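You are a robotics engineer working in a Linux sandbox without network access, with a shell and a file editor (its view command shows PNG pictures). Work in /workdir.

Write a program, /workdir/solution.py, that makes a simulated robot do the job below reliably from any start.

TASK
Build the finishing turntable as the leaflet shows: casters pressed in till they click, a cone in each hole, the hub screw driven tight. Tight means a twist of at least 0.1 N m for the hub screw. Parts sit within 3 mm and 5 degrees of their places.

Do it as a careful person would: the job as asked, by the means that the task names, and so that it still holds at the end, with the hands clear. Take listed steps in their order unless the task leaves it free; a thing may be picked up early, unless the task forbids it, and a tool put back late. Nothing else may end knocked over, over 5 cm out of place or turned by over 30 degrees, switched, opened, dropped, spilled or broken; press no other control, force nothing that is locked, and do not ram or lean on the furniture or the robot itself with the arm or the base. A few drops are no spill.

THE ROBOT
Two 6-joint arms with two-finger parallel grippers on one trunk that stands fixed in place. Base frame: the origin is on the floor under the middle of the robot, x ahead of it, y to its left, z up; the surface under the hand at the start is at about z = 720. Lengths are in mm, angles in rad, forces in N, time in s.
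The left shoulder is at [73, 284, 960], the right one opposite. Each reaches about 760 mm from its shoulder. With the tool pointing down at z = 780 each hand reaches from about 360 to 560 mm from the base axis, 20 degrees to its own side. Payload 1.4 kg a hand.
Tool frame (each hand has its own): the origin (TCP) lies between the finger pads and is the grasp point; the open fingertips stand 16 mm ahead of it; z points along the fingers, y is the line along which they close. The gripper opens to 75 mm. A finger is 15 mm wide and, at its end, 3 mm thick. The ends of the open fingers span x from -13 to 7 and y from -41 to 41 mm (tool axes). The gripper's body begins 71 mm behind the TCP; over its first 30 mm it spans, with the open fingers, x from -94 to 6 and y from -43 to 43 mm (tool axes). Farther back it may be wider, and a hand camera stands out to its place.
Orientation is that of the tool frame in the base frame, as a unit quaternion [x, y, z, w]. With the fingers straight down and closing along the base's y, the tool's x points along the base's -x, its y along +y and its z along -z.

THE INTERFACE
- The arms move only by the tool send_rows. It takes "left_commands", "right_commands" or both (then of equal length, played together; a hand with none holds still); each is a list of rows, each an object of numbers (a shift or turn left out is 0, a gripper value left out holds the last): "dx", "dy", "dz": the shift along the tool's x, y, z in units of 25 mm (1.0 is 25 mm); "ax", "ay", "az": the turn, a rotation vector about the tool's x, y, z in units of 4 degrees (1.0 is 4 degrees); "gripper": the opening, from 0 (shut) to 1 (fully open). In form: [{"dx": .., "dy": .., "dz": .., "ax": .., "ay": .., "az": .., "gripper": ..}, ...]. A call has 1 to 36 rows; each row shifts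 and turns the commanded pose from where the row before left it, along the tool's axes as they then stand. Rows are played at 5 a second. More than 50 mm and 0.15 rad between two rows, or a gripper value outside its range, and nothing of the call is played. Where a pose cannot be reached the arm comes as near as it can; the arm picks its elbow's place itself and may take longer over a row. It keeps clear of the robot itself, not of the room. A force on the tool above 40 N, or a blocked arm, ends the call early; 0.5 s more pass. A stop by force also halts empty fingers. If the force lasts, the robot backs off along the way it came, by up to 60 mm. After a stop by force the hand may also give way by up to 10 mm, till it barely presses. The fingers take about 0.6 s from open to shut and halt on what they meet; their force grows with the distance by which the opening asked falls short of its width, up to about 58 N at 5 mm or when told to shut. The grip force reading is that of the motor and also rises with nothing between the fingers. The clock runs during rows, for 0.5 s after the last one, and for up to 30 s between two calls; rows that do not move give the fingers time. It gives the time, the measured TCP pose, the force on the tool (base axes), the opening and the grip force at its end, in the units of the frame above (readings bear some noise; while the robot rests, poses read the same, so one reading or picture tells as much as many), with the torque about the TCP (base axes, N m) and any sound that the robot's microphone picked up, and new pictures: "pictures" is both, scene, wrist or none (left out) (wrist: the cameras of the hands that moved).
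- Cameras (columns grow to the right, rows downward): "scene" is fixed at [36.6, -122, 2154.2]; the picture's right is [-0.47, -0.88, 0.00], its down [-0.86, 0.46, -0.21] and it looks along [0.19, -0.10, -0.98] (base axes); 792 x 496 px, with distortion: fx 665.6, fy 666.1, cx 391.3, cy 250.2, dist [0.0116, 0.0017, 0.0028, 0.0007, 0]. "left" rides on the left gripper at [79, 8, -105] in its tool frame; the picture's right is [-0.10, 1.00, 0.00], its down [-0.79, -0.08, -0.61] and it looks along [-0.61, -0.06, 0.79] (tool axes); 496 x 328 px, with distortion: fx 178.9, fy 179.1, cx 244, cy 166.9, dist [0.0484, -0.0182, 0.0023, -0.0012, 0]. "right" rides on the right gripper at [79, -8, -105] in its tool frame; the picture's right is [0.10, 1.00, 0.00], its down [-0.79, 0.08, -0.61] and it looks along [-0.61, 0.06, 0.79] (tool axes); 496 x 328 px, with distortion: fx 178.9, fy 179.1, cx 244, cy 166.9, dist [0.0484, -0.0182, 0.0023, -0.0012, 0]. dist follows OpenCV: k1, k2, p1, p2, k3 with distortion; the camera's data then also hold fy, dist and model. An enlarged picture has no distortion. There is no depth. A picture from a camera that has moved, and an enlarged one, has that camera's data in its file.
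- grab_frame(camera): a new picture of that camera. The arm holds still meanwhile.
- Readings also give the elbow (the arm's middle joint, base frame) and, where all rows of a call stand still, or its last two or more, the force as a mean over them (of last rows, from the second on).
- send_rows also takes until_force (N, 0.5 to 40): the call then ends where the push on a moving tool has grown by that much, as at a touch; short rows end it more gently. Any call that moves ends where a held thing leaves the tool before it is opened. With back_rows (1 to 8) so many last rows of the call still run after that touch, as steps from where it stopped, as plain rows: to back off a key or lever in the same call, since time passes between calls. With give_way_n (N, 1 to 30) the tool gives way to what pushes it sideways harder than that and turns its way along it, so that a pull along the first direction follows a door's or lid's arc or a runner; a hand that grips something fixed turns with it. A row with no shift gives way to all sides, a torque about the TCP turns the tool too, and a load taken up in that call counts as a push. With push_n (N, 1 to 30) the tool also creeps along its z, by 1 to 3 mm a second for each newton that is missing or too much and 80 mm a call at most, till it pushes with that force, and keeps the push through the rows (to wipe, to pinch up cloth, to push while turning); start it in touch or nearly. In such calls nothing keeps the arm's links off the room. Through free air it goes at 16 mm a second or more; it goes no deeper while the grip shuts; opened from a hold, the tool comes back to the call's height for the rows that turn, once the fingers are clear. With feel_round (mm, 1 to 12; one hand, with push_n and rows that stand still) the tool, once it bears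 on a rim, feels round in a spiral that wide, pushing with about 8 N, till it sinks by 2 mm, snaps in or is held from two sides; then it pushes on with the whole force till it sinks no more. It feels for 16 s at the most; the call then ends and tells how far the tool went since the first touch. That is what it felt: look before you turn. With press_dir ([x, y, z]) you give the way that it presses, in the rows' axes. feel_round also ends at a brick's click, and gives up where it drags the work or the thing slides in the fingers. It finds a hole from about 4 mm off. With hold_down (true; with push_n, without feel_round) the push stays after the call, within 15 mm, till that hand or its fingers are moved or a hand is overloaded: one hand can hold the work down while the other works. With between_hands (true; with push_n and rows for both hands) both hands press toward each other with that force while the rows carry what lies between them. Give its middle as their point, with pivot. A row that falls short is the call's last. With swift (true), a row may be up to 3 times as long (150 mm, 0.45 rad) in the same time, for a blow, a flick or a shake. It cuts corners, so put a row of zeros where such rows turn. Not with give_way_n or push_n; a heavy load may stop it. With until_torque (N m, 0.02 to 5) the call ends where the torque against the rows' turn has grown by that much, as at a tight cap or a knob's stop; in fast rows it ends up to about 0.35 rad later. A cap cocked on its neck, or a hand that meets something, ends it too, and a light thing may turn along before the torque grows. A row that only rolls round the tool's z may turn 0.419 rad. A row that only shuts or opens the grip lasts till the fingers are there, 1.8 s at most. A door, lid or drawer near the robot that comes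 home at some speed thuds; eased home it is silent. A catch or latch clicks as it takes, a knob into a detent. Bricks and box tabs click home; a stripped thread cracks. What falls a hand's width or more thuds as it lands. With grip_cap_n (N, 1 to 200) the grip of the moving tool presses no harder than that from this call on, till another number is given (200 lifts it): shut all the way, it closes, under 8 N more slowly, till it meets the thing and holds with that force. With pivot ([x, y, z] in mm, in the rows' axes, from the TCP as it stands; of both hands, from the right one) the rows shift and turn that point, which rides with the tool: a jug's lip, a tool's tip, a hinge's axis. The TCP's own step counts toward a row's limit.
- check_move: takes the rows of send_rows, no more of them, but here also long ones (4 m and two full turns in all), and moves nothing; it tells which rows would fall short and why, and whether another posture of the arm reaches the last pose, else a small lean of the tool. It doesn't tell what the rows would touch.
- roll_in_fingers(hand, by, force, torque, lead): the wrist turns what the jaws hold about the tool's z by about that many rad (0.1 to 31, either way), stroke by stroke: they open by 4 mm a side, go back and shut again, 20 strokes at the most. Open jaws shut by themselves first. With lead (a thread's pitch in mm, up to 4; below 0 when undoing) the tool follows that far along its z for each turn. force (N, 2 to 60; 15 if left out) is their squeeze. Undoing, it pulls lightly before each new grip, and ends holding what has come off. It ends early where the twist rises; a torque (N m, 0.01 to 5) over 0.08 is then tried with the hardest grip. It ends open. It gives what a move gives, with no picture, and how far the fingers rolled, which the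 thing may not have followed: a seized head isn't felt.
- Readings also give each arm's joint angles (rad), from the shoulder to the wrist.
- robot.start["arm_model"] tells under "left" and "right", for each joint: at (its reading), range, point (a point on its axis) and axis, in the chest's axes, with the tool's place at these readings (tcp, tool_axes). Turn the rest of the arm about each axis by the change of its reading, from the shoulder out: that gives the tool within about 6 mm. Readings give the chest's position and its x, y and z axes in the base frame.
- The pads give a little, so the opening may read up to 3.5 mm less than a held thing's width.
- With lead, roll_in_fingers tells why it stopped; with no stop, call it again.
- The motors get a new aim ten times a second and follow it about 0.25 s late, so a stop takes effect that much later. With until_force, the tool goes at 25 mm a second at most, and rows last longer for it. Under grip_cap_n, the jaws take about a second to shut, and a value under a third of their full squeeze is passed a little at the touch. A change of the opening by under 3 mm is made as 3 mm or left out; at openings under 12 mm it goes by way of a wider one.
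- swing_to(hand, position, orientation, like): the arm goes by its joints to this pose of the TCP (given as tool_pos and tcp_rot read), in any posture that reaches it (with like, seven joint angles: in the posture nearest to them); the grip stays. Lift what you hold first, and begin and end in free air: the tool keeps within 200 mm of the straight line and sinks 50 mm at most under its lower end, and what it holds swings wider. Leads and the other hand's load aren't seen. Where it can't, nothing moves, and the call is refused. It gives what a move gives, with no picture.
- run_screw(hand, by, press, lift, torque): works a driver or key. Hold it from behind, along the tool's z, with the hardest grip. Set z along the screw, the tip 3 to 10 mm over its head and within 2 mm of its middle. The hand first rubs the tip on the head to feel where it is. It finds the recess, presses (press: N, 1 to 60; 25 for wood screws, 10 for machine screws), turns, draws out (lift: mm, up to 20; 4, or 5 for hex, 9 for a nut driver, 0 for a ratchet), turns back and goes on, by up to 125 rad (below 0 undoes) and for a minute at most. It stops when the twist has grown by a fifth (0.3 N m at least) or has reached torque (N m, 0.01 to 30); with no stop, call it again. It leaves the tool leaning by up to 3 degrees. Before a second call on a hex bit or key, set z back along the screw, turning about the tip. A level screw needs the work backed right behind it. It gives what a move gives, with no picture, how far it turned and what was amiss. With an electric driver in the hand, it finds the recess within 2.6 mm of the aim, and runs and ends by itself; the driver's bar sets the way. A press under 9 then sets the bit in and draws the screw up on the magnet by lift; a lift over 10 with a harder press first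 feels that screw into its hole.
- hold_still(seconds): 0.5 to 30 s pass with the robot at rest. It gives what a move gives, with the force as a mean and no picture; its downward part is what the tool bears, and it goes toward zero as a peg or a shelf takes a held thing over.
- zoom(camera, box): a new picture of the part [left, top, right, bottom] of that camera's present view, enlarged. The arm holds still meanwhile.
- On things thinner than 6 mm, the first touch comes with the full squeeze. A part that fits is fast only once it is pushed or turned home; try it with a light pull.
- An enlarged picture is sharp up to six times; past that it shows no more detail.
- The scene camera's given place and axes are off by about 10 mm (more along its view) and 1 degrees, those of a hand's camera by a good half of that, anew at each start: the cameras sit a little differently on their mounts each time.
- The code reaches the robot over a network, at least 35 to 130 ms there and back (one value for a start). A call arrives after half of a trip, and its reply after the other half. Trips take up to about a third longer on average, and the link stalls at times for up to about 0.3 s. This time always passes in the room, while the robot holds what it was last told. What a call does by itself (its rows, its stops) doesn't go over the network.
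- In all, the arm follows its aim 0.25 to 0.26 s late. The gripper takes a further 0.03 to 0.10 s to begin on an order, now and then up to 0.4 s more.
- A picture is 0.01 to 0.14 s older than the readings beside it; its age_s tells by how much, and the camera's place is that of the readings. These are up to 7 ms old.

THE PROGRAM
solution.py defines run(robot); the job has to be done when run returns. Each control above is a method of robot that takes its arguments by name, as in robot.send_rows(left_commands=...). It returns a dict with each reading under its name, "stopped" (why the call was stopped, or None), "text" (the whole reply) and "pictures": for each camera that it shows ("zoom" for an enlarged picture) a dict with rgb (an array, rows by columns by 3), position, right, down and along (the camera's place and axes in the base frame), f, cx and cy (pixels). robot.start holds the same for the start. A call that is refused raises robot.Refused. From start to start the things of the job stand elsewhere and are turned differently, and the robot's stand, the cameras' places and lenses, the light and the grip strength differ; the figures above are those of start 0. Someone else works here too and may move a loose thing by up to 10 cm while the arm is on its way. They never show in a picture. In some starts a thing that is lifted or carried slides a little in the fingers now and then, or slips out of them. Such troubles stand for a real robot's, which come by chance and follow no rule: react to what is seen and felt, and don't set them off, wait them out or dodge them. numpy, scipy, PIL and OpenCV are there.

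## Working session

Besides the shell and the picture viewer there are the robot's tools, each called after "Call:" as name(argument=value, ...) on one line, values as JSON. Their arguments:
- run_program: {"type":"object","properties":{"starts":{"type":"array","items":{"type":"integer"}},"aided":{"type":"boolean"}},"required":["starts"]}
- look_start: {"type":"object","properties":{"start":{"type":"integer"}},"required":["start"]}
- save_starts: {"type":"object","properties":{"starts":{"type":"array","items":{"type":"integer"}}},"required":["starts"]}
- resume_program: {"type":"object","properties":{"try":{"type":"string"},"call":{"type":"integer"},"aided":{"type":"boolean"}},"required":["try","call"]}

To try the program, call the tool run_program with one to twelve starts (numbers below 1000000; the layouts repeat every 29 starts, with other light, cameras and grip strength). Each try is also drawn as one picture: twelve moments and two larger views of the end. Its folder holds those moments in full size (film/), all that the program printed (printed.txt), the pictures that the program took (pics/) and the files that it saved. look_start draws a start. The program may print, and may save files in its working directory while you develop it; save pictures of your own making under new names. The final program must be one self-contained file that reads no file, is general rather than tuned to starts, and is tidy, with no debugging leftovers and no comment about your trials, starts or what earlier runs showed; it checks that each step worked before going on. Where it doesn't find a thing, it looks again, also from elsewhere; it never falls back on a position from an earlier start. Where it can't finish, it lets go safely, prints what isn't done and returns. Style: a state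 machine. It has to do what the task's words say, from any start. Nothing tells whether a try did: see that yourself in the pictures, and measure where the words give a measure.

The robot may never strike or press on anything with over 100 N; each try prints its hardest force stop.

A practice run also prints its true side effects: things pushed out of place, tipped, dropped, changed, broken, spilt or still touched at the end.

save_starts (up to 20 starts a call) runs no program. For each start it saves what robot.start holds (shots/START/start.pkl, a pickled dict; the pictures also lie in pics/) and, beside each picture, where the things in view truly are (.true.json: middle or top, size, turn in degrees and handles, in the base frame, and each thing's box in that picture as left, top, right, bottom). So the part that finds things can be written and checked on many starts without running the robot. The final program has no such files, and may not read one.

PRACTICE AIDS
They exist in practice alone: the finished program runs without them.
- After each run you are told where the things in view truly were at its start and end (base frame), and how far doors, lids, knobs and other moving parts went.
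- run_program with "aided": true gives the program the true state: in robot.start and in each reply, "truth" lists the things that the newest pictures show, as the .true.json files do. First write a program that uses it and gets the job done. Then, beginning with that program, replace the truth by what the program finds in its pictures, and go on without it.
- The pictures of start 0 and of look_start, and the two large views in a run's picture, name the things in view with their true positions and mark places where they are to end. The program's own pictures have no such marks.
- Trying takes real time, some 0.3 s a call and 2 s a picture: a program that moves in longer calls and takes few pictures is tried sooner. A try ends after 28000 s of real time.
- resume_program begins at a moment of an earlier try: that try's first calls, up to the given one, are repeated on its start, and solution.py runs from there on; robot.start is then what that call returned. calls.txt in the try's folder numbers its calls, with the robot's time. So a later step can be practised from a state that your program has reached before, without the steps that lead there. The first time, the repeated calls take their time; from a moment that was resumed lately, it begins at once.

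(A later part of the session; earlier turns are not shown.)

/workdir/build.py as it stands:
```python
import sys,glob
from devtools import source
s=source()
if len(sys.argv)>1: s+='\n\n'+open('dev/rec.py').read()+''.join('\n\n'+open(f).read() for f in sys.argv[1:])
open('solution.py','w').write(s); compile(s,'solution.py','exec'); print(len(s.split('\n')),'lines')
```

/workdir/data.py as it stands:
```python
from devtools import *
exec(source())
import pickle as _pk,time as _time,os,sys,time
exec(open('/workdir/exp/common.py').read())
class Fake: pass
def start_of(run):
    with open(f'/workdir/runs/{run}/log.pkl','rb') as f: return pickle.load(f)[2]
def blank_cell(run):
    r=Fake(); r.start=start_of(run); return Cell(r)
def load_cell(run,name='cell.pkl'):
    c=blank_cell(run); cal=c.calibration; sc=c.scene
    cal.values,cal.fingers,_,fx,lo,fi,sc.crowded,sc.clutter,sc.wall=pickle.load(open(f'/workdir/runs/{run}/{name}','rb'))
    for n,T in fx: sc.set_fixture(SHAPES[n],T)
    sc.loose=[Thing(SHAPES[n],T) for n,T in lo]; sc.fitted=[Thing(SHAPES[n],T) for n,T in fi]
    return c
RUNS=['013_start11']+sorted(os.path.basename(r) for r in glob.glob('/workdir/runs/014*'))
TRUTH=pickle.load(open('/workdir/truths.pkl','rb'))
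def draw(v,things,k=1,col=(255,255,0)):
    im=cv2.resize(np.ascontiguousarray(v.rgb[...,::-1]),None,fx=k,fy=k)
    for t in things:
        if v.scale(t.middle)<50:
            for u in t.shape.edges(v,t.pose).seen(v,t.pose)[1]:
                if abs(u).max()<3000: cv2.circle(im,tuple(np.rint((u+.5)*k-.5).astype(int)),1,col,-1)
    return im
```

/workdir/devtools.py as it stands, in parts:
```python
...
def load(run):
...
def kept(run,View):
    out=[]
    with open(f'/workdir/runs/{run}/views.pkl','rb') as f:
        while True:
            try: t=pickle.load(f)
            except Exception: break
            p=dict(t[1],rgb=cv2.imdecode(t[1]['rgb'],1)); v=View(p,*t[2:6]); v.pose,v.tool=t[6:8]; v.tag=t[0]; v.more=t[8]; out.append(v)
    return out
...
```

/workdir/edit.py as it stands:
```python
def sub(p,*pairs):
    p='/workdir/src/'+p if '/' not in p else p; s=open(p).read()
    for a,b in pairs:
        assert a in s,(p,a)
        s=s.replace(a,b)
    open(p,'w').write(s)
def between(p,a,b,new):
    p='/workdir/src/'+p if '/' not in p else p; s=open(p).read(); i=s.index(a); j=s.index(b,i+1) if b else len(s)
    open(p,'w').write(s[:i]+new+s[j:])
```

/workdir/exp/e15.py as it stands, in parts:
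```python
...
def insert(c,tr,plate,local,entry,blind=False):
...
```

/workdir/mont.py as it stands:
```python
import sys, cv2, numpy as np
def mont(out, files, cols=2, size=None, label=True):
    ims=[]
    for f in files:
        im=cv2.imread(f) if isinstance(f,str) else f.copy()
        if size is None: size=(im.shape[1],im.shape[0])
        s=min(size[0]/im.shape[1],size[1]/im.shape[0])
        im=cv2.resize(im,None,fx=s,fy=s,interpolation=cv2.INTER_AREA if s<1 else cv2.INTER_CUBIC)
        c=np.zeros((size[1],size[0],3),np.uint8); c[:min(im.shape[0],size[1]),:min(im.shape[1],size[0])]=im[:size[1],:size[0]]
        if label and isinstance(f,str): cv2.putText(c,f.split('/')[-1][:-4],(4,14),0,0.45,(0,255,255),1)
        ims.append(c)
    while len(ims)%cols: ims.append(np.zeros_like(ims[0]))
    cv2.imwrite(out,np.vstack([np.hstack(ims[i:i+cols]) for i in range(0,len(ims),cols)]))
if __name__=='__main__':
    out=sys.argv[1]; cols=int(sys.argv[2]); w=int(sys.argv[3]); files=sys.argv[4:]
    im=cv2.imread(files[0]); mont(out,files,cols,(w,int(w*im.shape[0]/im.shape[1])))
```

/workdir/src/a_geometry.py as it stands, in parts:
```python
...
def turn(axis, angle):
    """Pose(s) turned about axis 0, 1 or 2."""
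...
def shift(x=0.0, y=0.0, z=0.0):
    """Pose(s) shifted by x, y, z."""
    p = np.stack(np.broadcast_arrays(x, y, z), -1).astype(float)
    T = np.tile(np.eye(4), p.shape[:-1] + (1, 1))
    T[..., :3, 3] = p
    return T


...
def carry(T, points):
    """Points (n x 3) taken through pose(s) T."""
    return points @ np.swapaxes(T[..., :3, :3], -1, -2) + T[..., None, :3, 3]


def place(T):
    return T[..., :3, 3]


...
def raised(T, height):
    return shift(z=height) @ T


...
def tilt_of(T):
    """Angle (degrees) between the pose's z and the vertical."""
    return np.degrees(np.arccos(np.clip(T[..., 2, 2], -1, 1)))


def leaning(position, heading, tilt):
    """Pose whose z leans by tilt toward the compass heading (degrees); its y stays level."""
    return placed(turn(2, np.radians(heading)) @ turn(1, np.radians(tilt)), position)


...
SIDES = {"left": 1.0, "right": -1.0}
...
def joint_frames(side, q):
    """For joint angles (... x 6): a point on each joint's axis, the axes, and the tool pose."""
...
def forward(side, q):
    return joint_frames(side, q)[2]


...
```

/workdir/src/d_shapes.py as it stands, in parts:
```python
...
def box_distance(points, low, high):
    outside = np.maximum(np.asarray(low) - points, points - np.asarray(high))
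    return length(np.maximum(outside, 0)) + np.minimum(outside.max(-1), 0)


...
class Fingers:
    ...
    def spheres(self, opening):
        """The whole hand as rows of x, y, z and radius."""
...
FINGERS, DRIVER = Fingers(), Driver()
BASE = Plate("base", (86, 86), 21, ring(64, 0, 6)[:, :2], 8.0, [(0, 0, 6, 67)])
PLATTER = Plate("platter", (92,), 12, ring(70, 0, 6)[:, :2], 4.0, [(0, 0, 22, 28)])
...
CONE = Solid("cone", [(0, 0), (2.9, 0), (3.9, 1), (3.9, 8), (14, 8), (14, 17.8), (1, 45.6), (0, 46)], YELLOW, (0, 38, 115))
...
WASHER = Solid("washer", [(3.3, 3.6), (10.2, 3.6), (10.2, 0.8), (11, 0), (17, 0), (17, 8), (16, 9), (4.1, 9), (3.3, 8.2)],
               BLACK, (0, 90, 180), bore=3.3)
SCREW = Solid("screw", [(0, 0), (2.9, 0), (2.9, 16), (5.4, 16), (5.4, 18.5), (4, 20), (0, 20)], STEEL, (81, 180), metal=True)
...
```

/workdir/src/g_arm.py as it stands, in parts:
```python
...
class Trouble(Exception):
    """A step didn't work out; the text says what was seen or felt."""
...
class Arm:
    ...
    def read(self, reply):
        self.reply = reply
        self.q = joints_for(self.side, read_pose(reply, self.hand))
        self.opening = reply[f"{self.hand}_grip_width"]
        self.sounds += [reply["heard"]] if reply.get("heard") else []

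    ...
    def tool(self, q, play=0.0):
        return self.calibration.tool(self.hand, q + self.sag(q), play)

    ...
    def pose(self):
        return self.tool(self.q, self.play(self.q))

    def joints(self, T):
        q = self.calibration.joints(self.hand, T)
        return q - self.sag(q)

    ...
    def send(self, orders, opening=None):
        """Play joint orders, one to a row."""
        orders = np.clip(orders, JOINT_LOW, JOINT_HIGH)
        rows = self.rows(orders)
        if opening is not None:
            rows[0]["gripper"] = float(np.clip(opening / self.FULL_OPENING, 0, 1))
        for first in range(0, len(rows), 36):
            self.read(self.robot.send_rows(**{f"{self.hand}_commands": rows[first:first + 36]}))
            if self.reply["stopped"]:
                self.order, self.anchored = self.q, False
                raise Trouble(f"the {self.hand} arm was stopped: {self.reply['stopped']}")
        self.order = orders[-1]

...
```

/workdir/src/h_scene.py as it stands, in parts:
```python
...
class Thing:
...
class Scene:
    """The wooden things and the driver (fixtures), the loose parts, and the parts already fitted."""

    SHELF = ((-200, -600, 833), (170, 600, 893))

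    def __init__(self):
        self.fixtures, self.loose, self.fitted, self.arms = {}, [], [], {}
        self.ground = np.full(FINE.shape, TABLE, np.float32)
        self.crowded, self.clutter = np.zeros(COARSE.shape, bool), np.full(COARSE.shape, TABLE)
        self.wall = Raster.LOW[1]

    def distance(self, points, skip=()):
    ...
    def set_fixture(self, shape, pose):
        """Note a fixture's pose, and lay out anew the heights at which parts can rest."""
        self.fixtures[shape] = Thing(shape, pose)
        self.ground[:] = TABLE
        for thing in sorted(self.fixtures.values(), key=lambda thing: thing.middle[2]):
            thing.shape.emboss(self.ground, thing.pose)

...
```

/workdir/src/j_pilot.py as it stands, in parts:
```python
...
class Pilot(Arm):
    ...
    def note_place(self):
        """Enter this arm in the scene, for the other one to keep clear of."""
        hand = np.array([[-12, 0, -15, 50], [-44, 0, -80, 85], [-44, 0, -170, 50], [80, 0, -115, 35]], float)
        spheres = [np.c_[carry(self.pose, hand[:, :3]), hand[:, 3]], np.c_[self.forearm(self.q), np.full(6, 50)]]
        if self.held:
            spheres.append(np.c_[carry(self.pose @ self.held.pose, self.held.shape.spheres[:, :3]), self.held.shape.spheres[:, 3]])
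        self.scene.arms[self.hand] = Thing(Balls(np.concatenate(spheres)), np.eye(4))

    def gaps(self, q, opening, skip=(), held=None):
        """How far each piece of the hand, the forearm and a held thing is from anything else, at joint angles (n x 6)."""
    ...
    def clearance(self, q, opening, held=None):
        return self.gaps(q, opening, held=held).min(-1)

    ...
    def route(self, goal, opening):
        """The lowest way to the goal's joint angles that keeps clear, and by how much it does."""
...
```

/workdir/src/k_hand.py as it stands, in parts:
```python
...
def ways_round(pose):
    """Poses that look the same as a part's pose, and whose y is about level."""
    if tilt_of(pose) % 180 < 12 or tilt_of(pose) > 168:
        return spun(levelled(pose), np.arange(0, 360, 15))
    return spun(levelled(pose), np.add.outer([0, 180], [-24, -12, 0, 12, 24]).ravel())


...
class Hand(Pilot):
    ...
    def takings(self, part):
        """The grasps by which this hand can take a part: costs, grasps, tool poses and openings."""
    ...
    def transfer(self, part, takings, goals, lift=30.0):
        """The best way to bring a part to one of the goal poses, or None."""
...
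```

Call:
run_program(starts=[0,1,2,4], aided=true)

```text
start 0: the program ran to its end; ended at 16 s after 222 calls; force stops 0; side effects: none; picture: runs/021_start0/film.png
truly, at the start (base frame, mm): turntable base middle [307.0, -278.0, 753.0], turned -97.0 degrees; bronze sleeve middle [296.0, -105.0, 743.0], turned -159.0 degrees; turntable platter middle [468.0, 76.0, 734.0], turned 76.0 degrees; hub washer middle [234.0, -39.0, 724.0], turned 177.0 degrees; painting cone middle [497.0, -128.0, 743.0], turned -64.0 degrees; painting cone middle [590.0, -493.0, 730.0], turned 121.0 degrees; painting cone middle [595.0, -528.0, 743.0], turned 140.0 degrees; painting cone middle [568.0, -197.0, 743.0], turned 105.0 degrees; painting cone middle [507.0, -596.0, 743.0], turned 40.0 degrees; painting cone middle [340.0, -625.0, 743.0], turned 41.0 degrees; ball caster middle [307.0, -571.0, 732.0], turned -16.0 degrees; ball caster middle [412.0, -153.0, 732.0], turned 96.0 degrees; ball caster middle [458.0, -255.0, 732.0], turned 107.0 degrees; ball caster middle [445.0, -327.0, 732.0], turned 103.0 degrees; ball caster middle [499.0, -281.0, 732.0], turned 5.0 degrees; ball caster middle [227.0, -523.0, 732.0], turned -143.0 degrees
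truly, at the end (base frame, mm): turntable base middle [307.0, -278.0, 753.0], turned -97.0 degrees; bronze sleeve middle [296.0, -105.0, 743.0], turned -159.0 degrees; turntable platter middle [468.0, 76.0, 734.0], turned 76.0 degrees; hub washer middle [234.0, -39.0, 724.0], turned 177.0 degrees; painting cone middle [497.0, -128.0, 743.0], turned -64.0 degrees; painting cone middle [590.0, -493.0, 730.0], turned 121.0 degrees; painting cone middle [595.0, -528.0, 743.0], turned 140.0 degrees; painting cone middle [568.0, -197.0, 743.0], turned 105.0 degrees; painting cone middle [507.0, -596.0, 743.0], turned 40.0 degrees; painting cone middle [340.0, -625.0, 743.0], turned 41.0 degrees; ball caster middle [307.0, -571.0, 732.0], turned -16.0 degrees; ball caster middle [412.0, -153.0, 732.0], turned 96.0 degrees; ball caster middle [458.0, -255.0, 732.0], turned 107.0 degrees; ball caster middle [445.0, -327.0, 732.0], turned 103.0 degrees; ball caster middle [499.0, -281.0, 732.0], turned 5.0 degrees; ball caster middle [227.0, -523.0, 732.0], turned -143.0 degrees

start 1: the program ran to its end; ended at 31 s after 222 calls; force stops 0; side effects: none; picture: runs/021_start1/film.png
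truly, at the start (base frame, mm): turntable base middle [438.0, -97.0, 753.0], turned 94.0 degrees; bronze sleeve middle [366.0, 243.0, 743.0], turned -109.0 degrees; turntable platter middle [549.0, 214.0, 734.0], turned 53.0 degrees; hub washer middle [290.0, 212.0, 724.0], turned -164.0 degrees; painting cone middle [298.0, -14.0, 743.0], turned 176.0 degrees; painting cone middle [572.0, -78.0, 743.0], turned 0.0 degrees; painting cone middle [621.0, -429.0, 743.0], turned -178.0 degrees; painting cone middle [565.0, -198.0, 743.0], turned -151.0 degrees; painting cone middle [423.0, -424.0, 743.0], turned 169.0 degrees; painting cone middle [571.0, -473.0, 743.0], turned -98.0 degrees; ball caster middle [576.0, -140.0, 732.0], turned 87.0 degrees; ball caster middle [523.0, -485.0, 732.0], turned 121.0 degrees; ball caster middle [500.0, -438.0, 732.0], turned 94.0 degrees; ball caster middle [597.0, 49.0, 732.0], turned -75.0 degrees; ball caster middle [283.0, -282.0, 732.0], turned -6.0 degrees; ball caster middle [424.0, 30.0, 732.0], turned -89.0 degrees
truly, at the end (base frame, mm): turntable base middle [438.0, -97.0, 753.0], turned 94.0 degrees; bronze sleeve middle [366.0, 243.0, 743.0], turned -109.0 degrees; turntable platter middle [549.0, 214.0, 734.0], turned 53.0 degrees; hub washer middle [290.0, 212.0, 724.0], turned -164.0 degrees; painting cone middle [298.0, -14.0, 743.0], turned 176.0 degrees; painting cone middle [572.0, -78.0, 743.0], turned 0.0 degrees; painting cone middle [621.0, -429.0, 743.0], turned -178.0 degrees; painting cone middle [565.0, -198.0, 743.0], turned -151.0 degrees; painting cone middle [423.0, -424.0, 743.0], turned 169.0 degrees; painting cone middle [571.0, -473.0, 743.0], turned -98.0 degrees; ball caster middle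 [576.0, -140.0, 732.0], turned 87.0 degrees; ball caster middle [523.0, -485.0, 732.0], turned 121.0 degrees; ball caster middle [500.0, -438.0, 732.0], turned 94.0 degrees; ball caster middle [597.0, 49.0, 732.0], turned -75.0 degrees; ball caster middle [283.0, -282.0, 732.0], turned -6.0 degrees; ball caster middle [424.0, 30.0, 732.0], turned -89.0 degrees

start 2: the program ran to its end; ended at 27 s after 222 calls; force stops 0; side effects: none; picture: runs/021_start2/film.png
truly, at the start (base frame, mm): turntable base middle [455.0, 69.0, 753.0], turned -91.0 degrees; bronze sleeve middle [337.0, 405.0, 729.0], turned -70.0 degrees; turntable platter middle [505.0, 361.0, 734.0], turned 43.0 degrees; hub washer middle [282.0, 163.0, 724.0], turned 170.0 degrees; painting cone middle [603.0, 4.0, 743.0], turned -29.0 degrees; painting cone middle [299.0, -59.0, 743.0], turned 72.0 degrees; painting cone middle [238.0, -130.0, 743.0], turned 19.0 degrees; painting cone middle [493.0, -52.0, 743.0], turned 25.0 degrees; painting cone middle [595.0, 166.0, 743.0], turned 93.0 degrees; painting cone middle [520.0, -292.0, 743.0], turned 166.0 degrees; ball caster middle [350.0, -354.0, 732.0], turned -135.0 degrees; ball caster middle [392.0, -78.0, 732.0], turned 44.0 degrees; ball caster middle [608.0, -196.0, 732.0], turned -18.0 degrees; ball caster middle [668.0, -162.0, 732.0], turned -30.0 degrees; ball caster middle [293.0, 85.0, 732.0], turned -100.0 degrees; ball caster middle [228.0, -42.0, 732.0], turned 110.0 degrees
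truly, at the end (base frame, mm): turntable base middle [455.0, 69.0, 753.0], turned -91.0 degrees; bronze sleeve middle [337.0, 405.0, 729.0], turned -70.0 degrees; turntable platter middle [505.0, 361.0, 734.0], turned 43.0 degrees; hub washer middle [282.0, 163.0, 724.0], turned 170.0 degrees; painting cone middle [603.0, 4.0, 743.0], turned -29.0 degrees; painting cone middle [299.0, -59.0, 743.0], turned 72.0 degrees; painting cone middle [238.0, -130.0, 743.0], turned 19.0 degrees; painting cone middle [493.0, -52.0, 743.0], turned 25.0 degrees; painting cone middle [595.0, 166.0, 743.0], turned 93.0 degrees; painting cone middle [520.0, -292.0, 743.0], turned 166.0 degrees; ball caster middle [350.0, -354.0, 732.0], turned -135.0 degrees; ball caster middle [392.0, -78.0, 732.0], turned 44.0 degrees; ball caster middle [608.0, -196.0, 732.0], turned -18.0 degrees; ball caster middle [668.0, -162.0, 732.0], turned -30.0 degrees; ball caster middle [293.0, 85.0, 732.0], turned -100.0 degrees; ball caster middle [228.0, -42.0, 732.0], turned 110.0 degrees

start 4: the program ran to its end; ended at 13 s after 222 calls; force stops 0; side effects: none; picture: runs/021_start4/film.png
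truly, at the start (base frame, mm): turntable base middle [539.0, -131.0, 753.0], turned 88.0 degrees; bronze sleeve middle [320.0, 202.0, 743.0], turned 74.0 degrees; turntable platter middle [566.0, 181.0, 734.0], turned 65.0 degrees; hub washer middle [302.0, -182.0, 724.0], turned -29.0 degrees; painting cone middle [450.0, -520.0, 743.0], turned -2.0 degrees; painting cone middle [440.0, -445.0, 743.0], turned -20.0 degrees; painting cone middle [658.0, -504.0, 743.0], turned 15.0 degrees; painting cone middle [304.0, -245.0, 743.0], turned -112.0 degrees; painting cone middle [489.0, -240.0, 740.0], turned 111.0 degrees; painting cone middle [598.0, -342.0, 740.0], turned 96.0 degrees; ball caster middle [411.0, -238.0, 732.0], turned -70.0 degrees; ball caster middle [418.0, -185.0, 732.0], turned -138.0 degrees; ball caster middle [544.0, -471.0, 732.0], turned -149.0 degrees; ball caster middle [327.0, -506.0, 732.0], turned -64.0 degrees; ball caster middle [342.0, -112.0, 732.0], turned -119.0 degrees; ball caster middle [293.0, -434.0, 732.0], turned -69.0 degrees
truly, at the end (base frame, mm): turntable base middle [539.0, -131.0, 753.0], turned 88.0 degrees; bronze sleeve middle [320.0, 202.0, 743.0], turned 74.0 degrees; turntable platter middle [566.0, 181.0, 734.0], turned 65.0 degrees; hub washer middle [302.0, -182.0, 724.0], turned -29.0 degrees; painting cone middle [450.0, -520.0, 743.0], turned -2.0 degrees; painting cone middle [440.0, -445.0, 743.0], turned -20.0 degrees; painting cone middle [658.0, -504.0, 743.0], turned 15.0 degrees; painting cone middle [304.0, -245.0, 743.0], turned -112.0 degrees; painting cone middle [489.0, -240.0, 740.0], turned 111.0 degrees; painting cone middle [598.0, -342.0, 740.0], turned 96.0 degrees; ball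 caster middle [411.0, -238.0, 732.0], turned -70.0 degrees; ball caster middle [418.0, -185.0, 732.0], turned -138.0 degrees; ball caster middle [544.0, -471.0, 732.0], turned -149.0 degrees; ball caster middle [327.0, -506.0, 732.0], turned -64.0 degrees; ball caster middle [342.0, -112.0, 732.0], turned -119.0 degrees; ball caster middle [293.0, -434.0, 732.0], turned -69.0 degrees
```

```bash
cd /workdir; head -c 1200 runs/021_start0/out.txt; python - <<'E'
import sys; sys.path.insert(0,'/workdir')
from data import *
import re,collections
D=[(n,)+d for n in(0,1,2,4) for d in pickle.load(open(f'runs/021_start{n}/chk.pkl','rb'))]
C=collections.Counter(re.sub(r'[-\d.]+','#',d[5])[:160] for d in D)
for k,v in C.most_common(12): print(v,repr(k))
bad=np.array(['body' in d[5] for d in D]); g=np.array([d[4] for d in D])
for lo in range(-15,70,5): m=(g>=lo)&(g<lo+5); print(lo,m.sum(),bad[m].sum())
for d in D:
    if 'body' in d[5] and d[4]>25: print(d[0],d[1],place(d[2]).round(),d[3],round(d[4]),re.findall(r'short by [\d.]+',d[5]))
E
```

```text
{'stopped': None, 'text': 'every row is in reach', 'every row is in reach': '', 'truth': [{'name': 'turntable base', 'centre': [307.0, -278.0, 753.0], 'size': [172.0, 172.0, 67.0], 'yaw': -97.0, 'tilt': 0, 'foot_top_z': [720.0, 787.0]}, {'name': 'bronze sleeve', 'centre': [296.0, -105.0, 743.0], 'size': [20.0, 20.0, 46.0], 'yaw': -159.0, 'tilt': 0, 'foot_top_z': [720.0, 766.0]}, {'name': 'turntable platter', 'centre': [468.0, 76.0, 734.0], 'size': [184.0, 184.0, 28.0], 'yaw': 76.0, 'tilt': 0, 'foot_top_z': [720.0, 748.0]}, {'name': 'hub washer', 'centre': [234.0, -39.0, 724.0], 'size': [34.0, 34.0, 9.0], 'yaw': 177.0, 'tilt': 0, 'foot_top_z': [720.0, 729.0]}, {'name': 'painting cone', 'centre': [497.0, -128.0, 743.0], 'size': [28.0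, 28.0, 46.0], 'yaw': -64.0, 'tilt': 0, 'foot_top_z': [720.0, 766.0]}, {'name': 'painting cone', 'centre': [590.0, -493.0, 730.0], 'size': [28.0, 28.0, 46.0], 'yaw': 121.0, 'tilt': 115, 'foot_top_z': [703.0, 758.0]}, {'name': 'painting cone', 'centre': [595.0, -528.0, 743.0], 'size': [28.0, 28.0, 46.0], 'yaw': 140.0, 'tilt': 0, 'foot_top_z': [720.0, 766.0]}, {'name': 'painting cone', 'centre': [568.0, -197.0, 743.0], 'size': [28.0, 28.0, 46.0], 'yaw': 105793 'every row is in reach'
34 "right hand would fall short: row # (row #: the arm would meet the robot's body; short by # mm and # rad; no clear posture reaches the last pose from here; it do"
28 "left hand would fall short: row # (row #: the arm would meet the robot's body; short by # mm and # rad; no clear posture reaches the last pose from here; it doe"
11 "left hand would fall short: row # (row #: the arm would meet the robot's body; short by # mm and # rad; another posture of the arm reaches the last pose)"
8 "right hand would fall short: row # (row #: the arm would meet the robot's body; short by # mm and # rad; another posture of the arm reaches the last pose)"
2 "right hand would fall short: row # (row #: the arm would meet the robot's body; short by # mm and # rad; no clear posture reaches the last pose from here)"
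2 'right hand would fall short: row # (row #: joint # at its end (# is at the shoulder); short by # mm and # rad; another posture of the arm reaches the last pose)'
1 "left hand would fall short: row # (row #: the arm would meet the robot's body; short by # mm and # rad; no clear posture reaches the last pose from here)"
1 'left hand would fall short: row # (row #: joint # at its end (# is at the shoulder); short by # mm and # rad; another posture of the arm reaches the last pose)'
-15 56 29
-10 58 17
-5 58 15
0 52 8
5 52 4
10 51 1
15 68 6
20 60 3
25 55 0
30 52 1
35 58 0
40 47 0
45 47 0
50 38 0
55 39 0
60 43 0
65 46 0
4 left [290. 408. 745.] [-0.24  0.34  2.87 -0.65  2.03  0.59] 31 ['short by 75.0']
```

```bash
cd /workdir; python - <<'E'
import sys; sys.path.insert(0,'/workdir')
from data import *
import re
D=[(n,)+d for n in(0,1,2,4) for d in pickle.load(open(f'runs/021_start{n}/chk.pkl','rb'))]
bad=np.array(['body' in d[5] for d in D]); S=FINGERS.spheres(45)
T=np.array([d[2] for d in D]); P=carry(T,S[:,:3])
F=[]
for d in D:
    p=joint_frames(SIDES[d[1]],d[3])[0]; F.append(np.r_[p[3]+(p[2]-p[3])*np.linspace(0,1,6)[:,None],p[4:5]])
F=np.array(F)
gh=(box_distance(P,*Scene.SHELF)-S[:,3]); gf=box_distance(F,*Scene.SHELF)
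for i in np.nonzero(bad)[0]:
    if D[i][4]>0: print(D[i][0],D[i][1][0],place(T[i]).round(),D[i][3],'hand %.0f'%gh[i].min(),S[gh[i].argmin()],'fore',gf[i].min().round(),gf[i].argmin(),re.findall(r'short by ([\d.]+)',D[i][5]),'another' in D[i][5])
E
```

```text
0 l [256. 166. 922.] [ 0.83 -0.77  2.75  0.32  1.99  0.35] hand 4 [  86.    0. -114.   26.] fore 165.0 6 ['71.0'] True
0 l [298. 253. 731.] [ 0.51  0.44  2.82 -0.52  2.24  0.97] hand 5 [ -44.    0. -190.   40.] fore 58.0 6 ['103.0'] True
0 r [ 207. -109.  736.] [ 1.05  1.05  1.61  1.12  1.72 -0.19] hand 11 [  86.    0. -114.   26.] fore 75.0 6 ['39.0'] True
0 r [ 202. -163.  852.] [0.15 0.28 2.37 0.88 1.04 0.89] hand 4 [  3.94 -24.11  14.5    1.61] fore 137.0 6 ['6.0'] False
0 r [305. 138. 792.] [1.28 1.15 0.94 1.14 2.52 1.68] hand 3 [  60.    0. -125.   15.] fore 46.0 6 ['128.0'] False
1 l [264. 465. 740.] [-0.53  0.36  2.82 -0.62  1.95  0.51] hand 20 [ -7.  50. -86.  16.] fore 66.0 6 ['79.0'] True
1 l [323. 225. 762.] [ 0.49  0.3   2.87 -0.7   2.06  0.53] hand 17 [ -44.    0. -190.   40.] fore 67.0 6 ['80.0'] True
1 l [314. -99. 731.] [1.18 1.18 1.06 1.07 2.31 1.82] hand 22 [ -44.    0. -190.   40.] fore 75.0 6 ['155.0'] True
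1 r [ 302. -140.  744.] [ 0.63  0.38  2.76 -0.64  1.69  0.15] hand 19 [  60.    0. -125.   15.] fore 72.0 6 ['92.0'] False
1 r [ 260. -221.  947.] [ 0.15 -0.99  2.73  0.49  1.21 -0.27] hand 23 [  86.    0. -114.   26.] fore 185.0 6 ['24.0'] False
1 r [268. 143. 730.] [ 1.26  1.35  0.69  1.18  1.73 -1.11] hand 6 [ -44.    0. -190.   40.] fore 46.0 6 ['68.0'] True
2 l [310. 362. 758.] [-0.07  0.31  2.97 -0.88  1.93  0.37] hand 18 [ -44.    0. -190.   40.] fore 66.0 6 ['73.0'] True
2 l [ 272. -163.  755.] [1.17 0.87 1.55 0.21 1.75 0.31] hand 0 [  86.    0. -114.   26.] fore 75.0 6 ['96.0'] True
2 l [277.  16. 739.] [1.08 0.7  1.94 0.54 2.16 1.64] hand 9 [  60.    0. -125.   15.] fore 60.0 6 ['112.0'] False
2 l [281. 111. 766.] [ 1.07  0.62  2.14  0.55  1.98 -1.19] hand 2 [ -44.    0. -190.   40.] fore 39.0 6 ['12.0'] True
2 r [ 269. -188.  741.] [ 0.44  0.26  2.83 -0.43  1.42 -0.27] hand 4 [  60.    0. -125.   15.] fore 69.0 6 ['72.0'] False
4 l [207. 454. 914.] [-0.83 -0.65  2.6   0.58  1.53 -0.06] hand 22 [ 3.65 24.7   6.5   2.2 ] fore 182.0 6 ['28.0'] False
4 l [290. 408. 745.] [-0.24  0.34  2.87 -0.65  2.03  0.59] hand 31 [ -44.    0. -190.   40.] fore 76.0 6 ['75.0'] True
4 l [221. 105. 739.] [ 0.36  0.62  2.79 -0.48  1.    1.94] hand 12 [ -7.  50. -86.  16.] fore 54.0 0 ['20.0'] False
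4 l [199. 235. 833.] [ 0.51  0.01  2.47  0.76  1.59 -0.19] hand 2 [ -3.82 -34.63 -58.    12.13] fore 126.0 6 ['7.0'] True
4 r [281. -12. 738.] [ 0.95  0.53  2.42 -0.43  1.7   0.18] hand 20 [ -44.    0. -190.   40.] fore 65.0 6 ['112.0'] True
4 r [276. 135. 740.] [ 1.24  1.1   1.15  0.9   1.69 -1.53] hand 1 [-82.  50. -86.  16.] fore 48.0 6 ['91.0'] False
4 r [ 299. -349.  788.] [ 0.17  0.12  2.99 -0.65  2.3   0.7 ] hand 17 [ -44.    0. -190.   40.] fore 59.0 6 ['62.0'] True
```

```bash
cd /workdir; python - <<'E'
import sys; sys.path.insert(0,'/workdir')
from data import *
import re
S=FINGERS.spheres(45); c=load_cell('018_start0'); a=c.arms['right']
for q in ([0.82,0.53,2.09,0.66,1.02,-1.79],[0.84,0.63,2.11,0.56,1.01,-1.77]):
  for T in (forward(-1,np.array(q)),a.tool(np.array(q))):
    P=carry(T,S[:,:3]); g=box_distance(P,*Scene.SHELF)-S[:,3]; print(place(T),g.min(),S[g.argmin()],P[g.argmin()])
D=[(n,)+d for n in(0,1,2,4) for d in pickle.load(open(f'runs/021_start{n}/chk.pkl','rb'))]
# passed poses: smallest gap per sphere group
ok=[d for d in D if 'body' not in d[5]]; T=np.array([d[2] for d in ok]); P=carry(T,S[:,:3]); g=box_distance(P,*Scene.SHELF)-S[:,3]
for k in list(range(88,len(S))): print(S[k],np.sort(g[:,k])[:4].round())
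print(sorted((t['centre'][0],n,t['name']) for n in range(29) for t in TRUTH[n])[:30])
E
```

```text
[230.66 -43.21 768.07] -1.0263618274727655 [-81.87  34.63 -58.    12.13] [181.11 -50.41 861.66]
[237.61 -46.99 764.61] 2.8831435366343676 [-81.87  34.63 -58.    12.13] [185.01 -56.44 856.32]
[220.01 -43.74 735.14] -8.014083729821895 [-81.87  34.63 -58.    12.13] [172.93 -49.36 830.1 ]
[227.5  -47.71 731.46] -3.476493901924357 [-82.  50. -86.  16.] [182.52 -75.55 849.03]
[-82. -50. -86.  16.] [-12. -10.  -9.  -9.]
[-82. -25. -86.  16.] [1. 2. 3. 3.]
[-82.   0. -86.  16.] [-8. -2.  7.  8.]
[-82.  25. -86.  16.] [-14.  -7.   2.  10.]
[-82.  50. -86.  16.] [-14. -14. -12. -11.]
[-57. -50. -86.  16.] [-12.  -9.  -7.  -6.]
[-57. -25. -86.  16.] [ 5. 13. 14. 16.]
[-57.   0. -86.  16.] [13. 20. 22. 28.]
[-57.  25. -86.  16.] [ 3. 13. 16. 16.]
[-57.  50. -86.  16.] [-9. -8. -4. -3.]
[-32. -50. -86.  16.] [-13.  -9.  -9.  -8.]
[-32. -25. -86.  16.] [ 9. 10. 10. 12.]
[-32.   0. -86.  16.] [25. 27. 28. 34.]
[-32.  25. -86.  16.] [12. 13. 16. 16.]
[-32.  50. -86.  16.] [-10.  -7.  -6.  -4.]
[ -7. -50. -86.  16.] [-15. -10.  -9.  -8.]
[ -7. -25. -86.  16.] [-4.  4.  9. 10.]
[ -7.   0. -86.  16.] [18. 19. 27. 28.]
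[ -7.  25. -86.  16.] [ 6.  9. 11. 13.]
[ -7.  50. -86.  16.] [-12. -12. -12.  -9.]
[ -44.    0. -120.   40.] [-5.  2.  5.  6.]
[ -44.    0. -155.   40.] [-14. -13. -10.  -3.]
[ -44.    0. -190.   40.] [-15.  -8.  -7.  -6.]
[  10.    0. -125.   15.] [-10.   3.   6.  15.]
[  35.    0. -125.   15.] [-10.  -6.  -6.  -6.]
[  60.    0. -125.   15.] [-1. -1.  1.  2.]
[  86.    0. -114.   26.] [-14. -14. -14. -13.]
[(211.0, 17, 'painting cone'), (216.0, 23, 'painting cone'), (218.0, 15, 'ball caster'), (222.0, 5, 'painting cone'), (223.0, 5, 'bronze sleeve'), (223.0, 12, 'ball caster'), (226.0, 17, 'bronze sleeve'), (226.0, 24, 'ball caster'), (227.0, 0, 'ball caster'), (228.0, 2, 'ball caster'), (230.0, 25, 'hub washer'), (231.0, 16, 'bronze sleeve'), (232.0, 3, 'ball caster'), (232.0, 25, 'ball caster'), (233.0, 23, 'ball caster'), (234.0, 0, 'hub washer'), (236.0, 17, 'hub washer'), (236.0, 24, 'hub washer'), (236.0, 26, 'bronze sleeve'), (238.0, 2, 'painting cone'), (238.0, 5, 'ball caster'), (238.0, 20, 'painting cone'), (239.0, 27, 'hub washer'), (240.0, 15, 'ball caster'), (240.0, 23, 'painting cone'), (241.0, 6, 'ball caster'), (241.0, 11, 'ball caster'), (241.0, 23, 'ball caster'), (242.0, 6, 'ball caster'), (242.0, 14, 'ball caster')]
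```

```bash
cd /workdir; python - <<'E'
from edit import *
sub('h_scene.py',("SHELF = ((-200, -600, 833), (170, 600, 893))","SHELF = ((-200, -600, 826), (184, 600, 915))"))
sub('g_arm.py',("""            if self.reply["stopped"]:
                self.order, self.anchored = self.q, False
                raise Trouble(f"the {self.hand} arm was stopped: {self.reply['stopped']}")""",
"""            reasons = [value for key, value in self.reply.items() if value and (key == "stopped" or "out of reach" in key)]
            if reasons:
                self.order, self.anchored = self.q, False
                raise Trouble(f"the {self.hand} arm was stopped: {reasons[0]}")"""))
E
python - <<'E'
import sys; sys.path.insert(0,'/workdir')
from data import *
import collections
C=collections.Counter()
for run in ('018_start0','018_start7','018_start14','014_start17','014_start25'):
    for n,k,r in load(run):
        if isinstance(r,dict):
            for key,v in r.items():
                if 'out of reach' in key: C[run,str(v)[:110]]+=1
for k,v in C.items(): print(v,k)
c=load_cell('018_start0'); sc=c.scene; sc.set_fixture(PLATTER,sc.fixtures[BASE].pose@shift(z=35))
for a in c.arms.values(): a.q=a.parked; a.note_place()
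th=Thing(WASHER,shift(236,-43,720))
for a in c.arms.values():
    tr=a.transfer(th,a.takings(th),ways_round(sc.fixtures[PLATTER].pose@shift(z=28.4)),25); print(tr and (tr.cost,tilt_of(tr.grasp),a.joints(tr.taking),a.joints(tr.setting)))
E
```

```text
(np.float64(35.6277990763727), np.float64(140.0), array([ 0.9 ,  0.83,  1.73,  0.72,  0.9 , -1.79]), array([ 1.16,  1.14,  0.87,  0.43,  1.51, -0.12]))
(np.float64(36.34662895782249), np.float64(140.0), array([ 0.73,  0.69,  2.01,  0.7 ,  0.88, -1.93]), array([-0.24,  0.07,  2.62,  0.25,  0.89, -1.19]))
```

```bash
cd /workdir; python build.py exp/common.py exp/e15.py
```

```text
1937 lines
```

Call:
resume_program(try="018_start0", call=505, aided=true)

```text
start 0: the program ran to its end; ended at 832 s after 61 calls; force stops 0; side effects: tt screw is still touched; picture: runs/022_start0/film.png
truly, at the start (base frame, mm): turntable base middle [307.0, -278.0, 753.0], turned -97.0 degrees; bronze sleeve middle [296.0, -105.0, 743.0], turned -159.0 degrees; turntable platter middle [468.0, 76.0, 734.0], turned 76.0 degrees; hub washer middle [234.0, -39.0, 724.0], turned 177.0 degrees; painting cone middle [497.0, -128.0, 743.0], turned -64.0 degrees; painting cone middle [590.0, -493.0, 730.0], turned 121.0 degrees; painting cone middle [595.0, -528.0, 743.0], turned 140.0 degrees; painting cone middle [568.0, -197.0, 743.0], turned 105.0 degrees; painting cone middle [507.0, -596.0, 743.0], turned 40.0 degrees; painting cone middle [340.0, -625.0, 743.0], turned 41.0 degrees; ball caster middle [307.0, -571.0, 732.0], turned -16.0 degrees; ball caster middle [412.0, -153.0, 732.0], turned 96.0 degrees; ball caster middle [458.0, -255.0, 732.0], turned 107.0 degrees; ball caster middle [445.0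, -327.0, 732.0], turned 103.0 degrees; ball caster middle [499.0, -281.0, 732.0], turned 5.0 degrees; ball caster middle [227.0, -523.0, 732.0], turned -143.0 degrees
truly, at the end (base frame, mm): turntable base middle [307.0, -278.0, 753.0], turned -97.0 degrees; turntable platter middle [308.0, -279.0, 769.0], turned 70.0 degrees; hub washer middle [308.0, -279.0, 788.0], turned 84.0 degrees; painting cone middle [590.0, -493.0, 730.0], turned 121.0 degrees; painting cone middle [595.0, -528.0, 743.0], turned 140.0 degrees; painting cone middle [352.0, -332.0, 782.0], turned 88.0 degrees; painting cone middle [507.0, -596.0, 743.0], turned 40.0 degrees; painting cone middle [284.0, -344.0, 782.0], turned 46.0 degrees; ball caster middle [256.0, -240.0, 743.0], turned 92.0 degrees; ball caster middle [315.0, -215.0, 743.0], turned 118.0 degrees; hub screw middle [364.0, -156.0, 756.0], turned -88.0 degrees; teal chest drawer middle [310.0, 406.0, 739.0], turned -92.0 degrees; yellow chest drawer middle [310.0, 324.0, 739.0], turned -90.0 degrees; red chest drawer middle [310.0, 488.0, 739.0], turned -88.0 degrees; tusk wedge middle [292.0, 250.0, 728.0], turned -90.0 degrees; green electric screwdriver shaft middle [602.0, -405.0, 775.0], turned to -0.0 degrees (shut 0.0, open 360.0)
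truly, parts that move: green electric screwdriver direction bar slides from -5 (shut) to 5 (open) mm: 5 at the start, 5 to 5 on the way, 5 at the end; green electric screwdriver shaft turns from 0 (shut) to 360 (open) degrees: -0 at the start, -0 to -0 on the way, -0 at the end
```

```bash
cd /workdir; sed 's/  */ /g; s/np.float64//g' runs/022_start0/out.txt | head -80;  python mont.py view/a.png 5 330 $(ls runs/022_start0/pics/*.png | tail -n +3)
```

```text
None
0.6585890198909752
== washer right cost 42.4 cpu 1.8 t 741.6
lean 140.0 [ 5.66 0. 17.6 ] 140.0
 held [ 2.1 0. -0.99] then [-1.33 0.38 -0.34] [-1.86 -0.26] 0.84 32.9
 far [-0.4 -0.1 0.7] 0.1° s0.81 i0.29
 peck s0.86 [ 0.2 -0.3 -0.4] 0.0° s0.75 i0.28 n 5 hover [0.9 1.1 2.9] down [ 0.8 1. -2.6] 5.0 press [ 0.9 0.4 -3. ] 11.0
 home [2. 1.8 0.7] [-3. -5. 12.] []
 left []
screw [ 360.43 -162.05 723.21] 80.96474548523248 160.20523148264294 0.8048450162015343
== screw right cost 17.5 cpu 0.6 t 808.2
lean 140.0 [-9.45 0. 26.41] 139.0352545147675
 held [ 0.07 0. -0.47] then [-0.72 0.06 -0.21] [-0.34 1.52] 0.54 9.5
Traceback (most recent call last):
 File "solution.py", line 1800, in run
 try: go(robot)
 ~~^^^^^^^
 File "solution.py", line 1908, in go
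 job(th,PLATTER,[0,0,31],6.4)
 ~~~^^^^^^^^^^^^^^^^^^^^^^^^^
 File "solution.py", line 1903, in job
 if take(c,tr,th): sc.fitted.append(insert(c,tr,plate,local,entry))
 ~~~~~~^^^^^^^^^^^^^^^^^^^^^^^^
 File "solution.py", line 1871, in insert
 a=tr.arm; B=c.scene.fixtures[plate]; a.travel(a.joints(raised(tr.setting,entry+22)))
 ~~~~~~~~^^^^^^^^^^^^^^^^^^^^^^^^^^^^^^^^^^^^^^^
 File "solution.py", line 1519, in travel
 raise Trouble(f"the {self.hand} arm has no clear way")
<run_path>.Trouble: the right arm has no clear way
```

View /workdir/view/a.png

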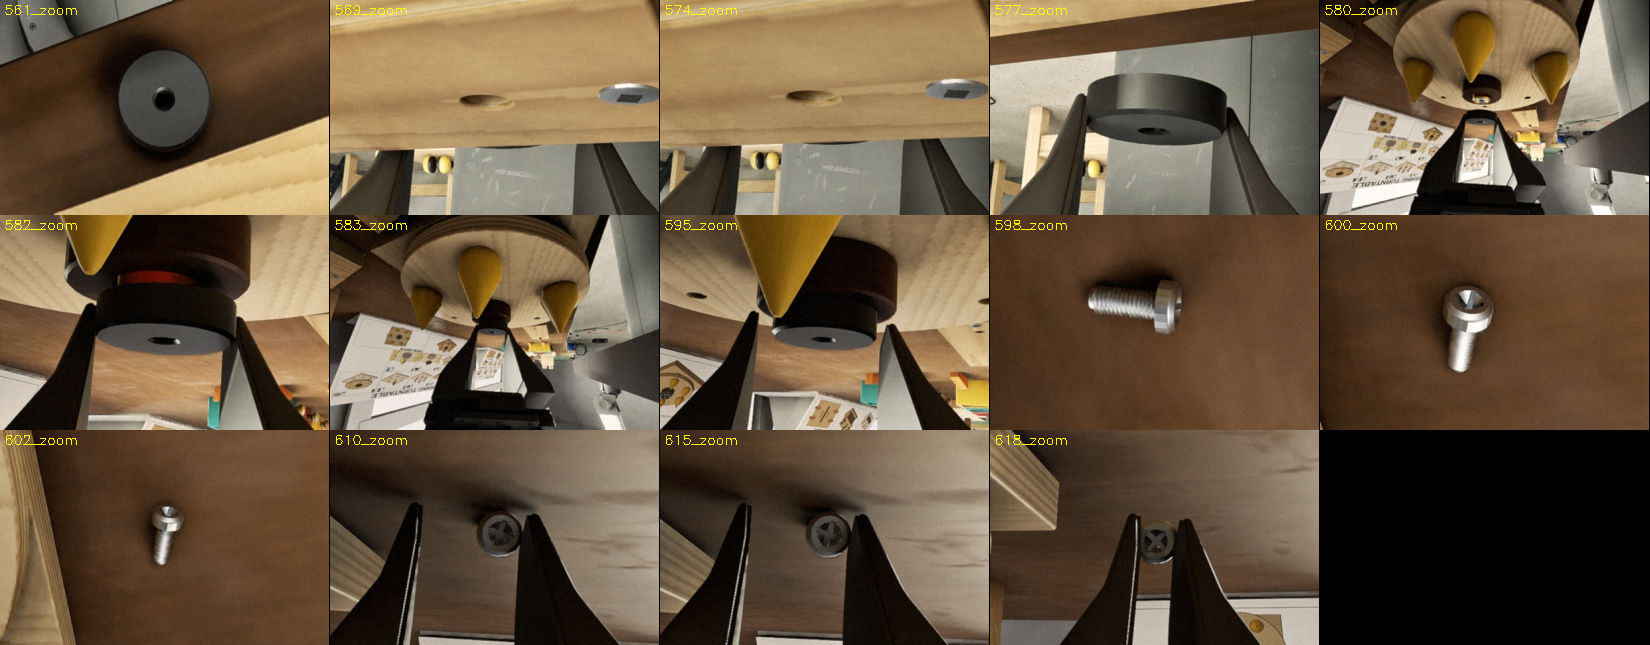

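```bash
cd /workdir; cat > t11.py <<'E'
from data import *
c=load_cell('018_start0'); sc=c.scene; sc.set_fixture(PLATTER,sc.fixtures[BASE].pose@shift(z=35)); P=sc.fixtures[PLATTER]
L=load('022_start0'); a=c.arms['right']
for b in c.arms.values(): b.read([r for n,k,r in L if n=='send_rows'][-1]); b.order=b.q; b.note_place()
V=kept('022_start0',View); H=V[-2].more; sc.fitted=[Thing(CONE,P.pose@turn(2,-.2)@shift(*h,4)) for h in PLATTER.holes]
th=Thing(SCREW,leaning([360.43,-162.05,723.21],160,81)@shift(z=-10))
tr=a.transfer(th,a.takings(th),ways_round(P.pose@shift(z=31)),28); a.held=Thing(SCREW,tr.grasp)
g=a.joints(raised(tr.setting,28)); print(a.q,g,a.clearance(np.array([a.q,g]),10))
path,spare=a.route(g,10); G=a.gaps(path,10); print(spare); print(np.c_[path,place(a.tool(path)),G.min(1),G.argmin(1)])
E
python t11.py
```

```text
[ 0.66  0.36  2.48 -0.13  2.13  0.98] [ 0.55  0.71  1.86  1.19  2.07 -0.57] [12.13 15.33]
-25.517809584102263
[[   0.66    0.33    2.48   -0.1     2.13    0.98  346.89 -157.03  774.25    8.12  114.  ]
 [   0.66    0.26    2.46   -0.01    2.13    0.97  346.89 -157.03  793.56    1.88  114.  ]
 [   0.66    0.16    2.42    0.13    2.13    0.97  346.89 -157.03  823.16    1.82  114.  ]
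 [   0.66    0.05    2.35    0.3     2.13    0.97  346.89 -157.03  859.46    1.82  114.  ]
 [   0.65   -0.03    2.26    0.47    2.13    0.97  346.89 -157.03  898.09    4.47  114.  ]
 [   0.65   -0.08    2.15    0.63    2.13    0.97  346.89 -157.03  934.39   28.54  114.  ]
 [   0.65   -0.1     2.05    0.75    2.13    0.97  346.89 -157.03  963.98   54.77  114.  ]
 [   0.65   -0.11    1.98    0.83    2.13    0.96  346.89 -157.03  983.29   72.87  114.  ]
 [   0.65   -0.11    1.95    0.85    2.13    0.96  346.89 -157.03  990.     79.25  114.  ]
 [   0.65   -0.11    1.95    0.86    2.13    0.96  346.45 -157.53  989.33   78.76  114.  ]
 [   0.65   -0.1     1.95    0.86    2.13    0.94  345.13 -159.01  987.36   77.35  114.  ]
 [   0.65   -0.09    1.95    0.87    2.12    0.92  342.94 -161.47  984.21   75.23  114.  ]
 [   0.65   -0.08    1.95    0.89    2.12    0.88  339.9  -164.93  980.06   72.74  114.  ]
 [   0.65   -0.07    1.95    0.91    2.12    0.83  336.05 -169.34  975.16   70.32  114.  ]
 [   0.65   -0.05    1.95    0.93    2.12    0.78  331.45 -174.68  969.81   68.46  114.  ]
 [   0.64   -0.03    1.95    0.96    2.11    0.72  326.21 -180.86  964.29   67.65  114.  ]
 [   0.64   -0.01    1.95    0.99    2.11    0.64  320.46 -187.79  958.91   68.27  114.  ]
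 [   0.64    0.02    1.95    1.03    2.1     0.57  314.35 -195.32  953.95   70.53  114.  ]
 [   0.64    0.04    1.95    1.06    2.1     0.49  308.07 -203.27  949.61   74.45  114.  ]
 [   0.64    0.07    1.95    1.1     2.09    0.4   301.82 -211.46  946.05   79.88  114.  ]
 [   0.63    0.1     1.94    1.14    2.09    0.31  295.8  -219.67  943.33   86.52  114.  ]
 [   0.63    0.13    1.94    1.18    2.08    0.22  290.16 -227.71  941.46   84.    107.  ]
 [   0.63    0.16    1.94    1.22    2.08    0.14  285.04 -235.4   940.36   78.21  107.  ]
 [   0.63    0.18    1.94    1.25    2.07    0.05  280.53 -242.59  939.91   73.98  107.  ]
 [   0.62    0.21    1.94    1.29    2.07   -0.04  276.67 -249.17  939.98   71.28  107.  ]
 [   0.62    0.24    1.94    1.33    2.06   -0.12  273.45 -255.06  940.41   69.97  107.  ]
 [   0.62    0.26    1.94    1.36    2.06   -0.2   270.83 -260.24  941.05   69.42  102.  ]
 [   0.62    0.28    1.93    1.39    2.05   -0.27  268.76 -264.7   941.79   66.99  102.  ]
 [   0.62    0.3     1.93    1.42    2.05   -0.33  267.15 -268.46  942.53   63.12   97.  ]
 [   0.62    0.32    1.93    1.44    2.04   -0.38  265.94 -271.54  943.21   59.06   92.  ]
 [   0.61    0.34    1.93    1.46    2.04   -0.43  265.04 -274.    943.79   54.69   92.  ]
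 [   0.61    0.35    1.93    1.48    2.04   -0.47  264.4  -275.85  944.25   51.48   92.  ]
 [   0.61    0.36    1.93    1.49    2.04   -0.49  263.98 -277.15  944.58   49.31   92.  ]
 [   0.61    0.36    1.93    1.5     2.04   -0.51  263.73 -277.92  944.77   48.06   92.  ]
 [   0.61    0.36    1.93    1.5     2.04   -0.51  263.66 -278.17  944.84   47.66   92.  ]
 [   0.61    0.39    1.93    1.47    2.04   -0.52  267.94 -277.71  934.78   47.45   92.  ]
 [   0.59    0.47    1.93    1.38    2.05   -0.54  279.17 -276.51  908.43   51.95   97.  ]
 [   0.57    0.58    1.91    1.28    2.06   -0.55  293.05 -275.02  875.87   47.06   72.  ]
 [   0.56    0.68    1.88    1.22    2.07   -0.57  304.27 -273.82  849.53   23.38   72.  ]
 [   0.55    0.71    1.86    1.19    2.07   -0.57  308.56 -273.36  839.47   15.33   72.  ]]
```

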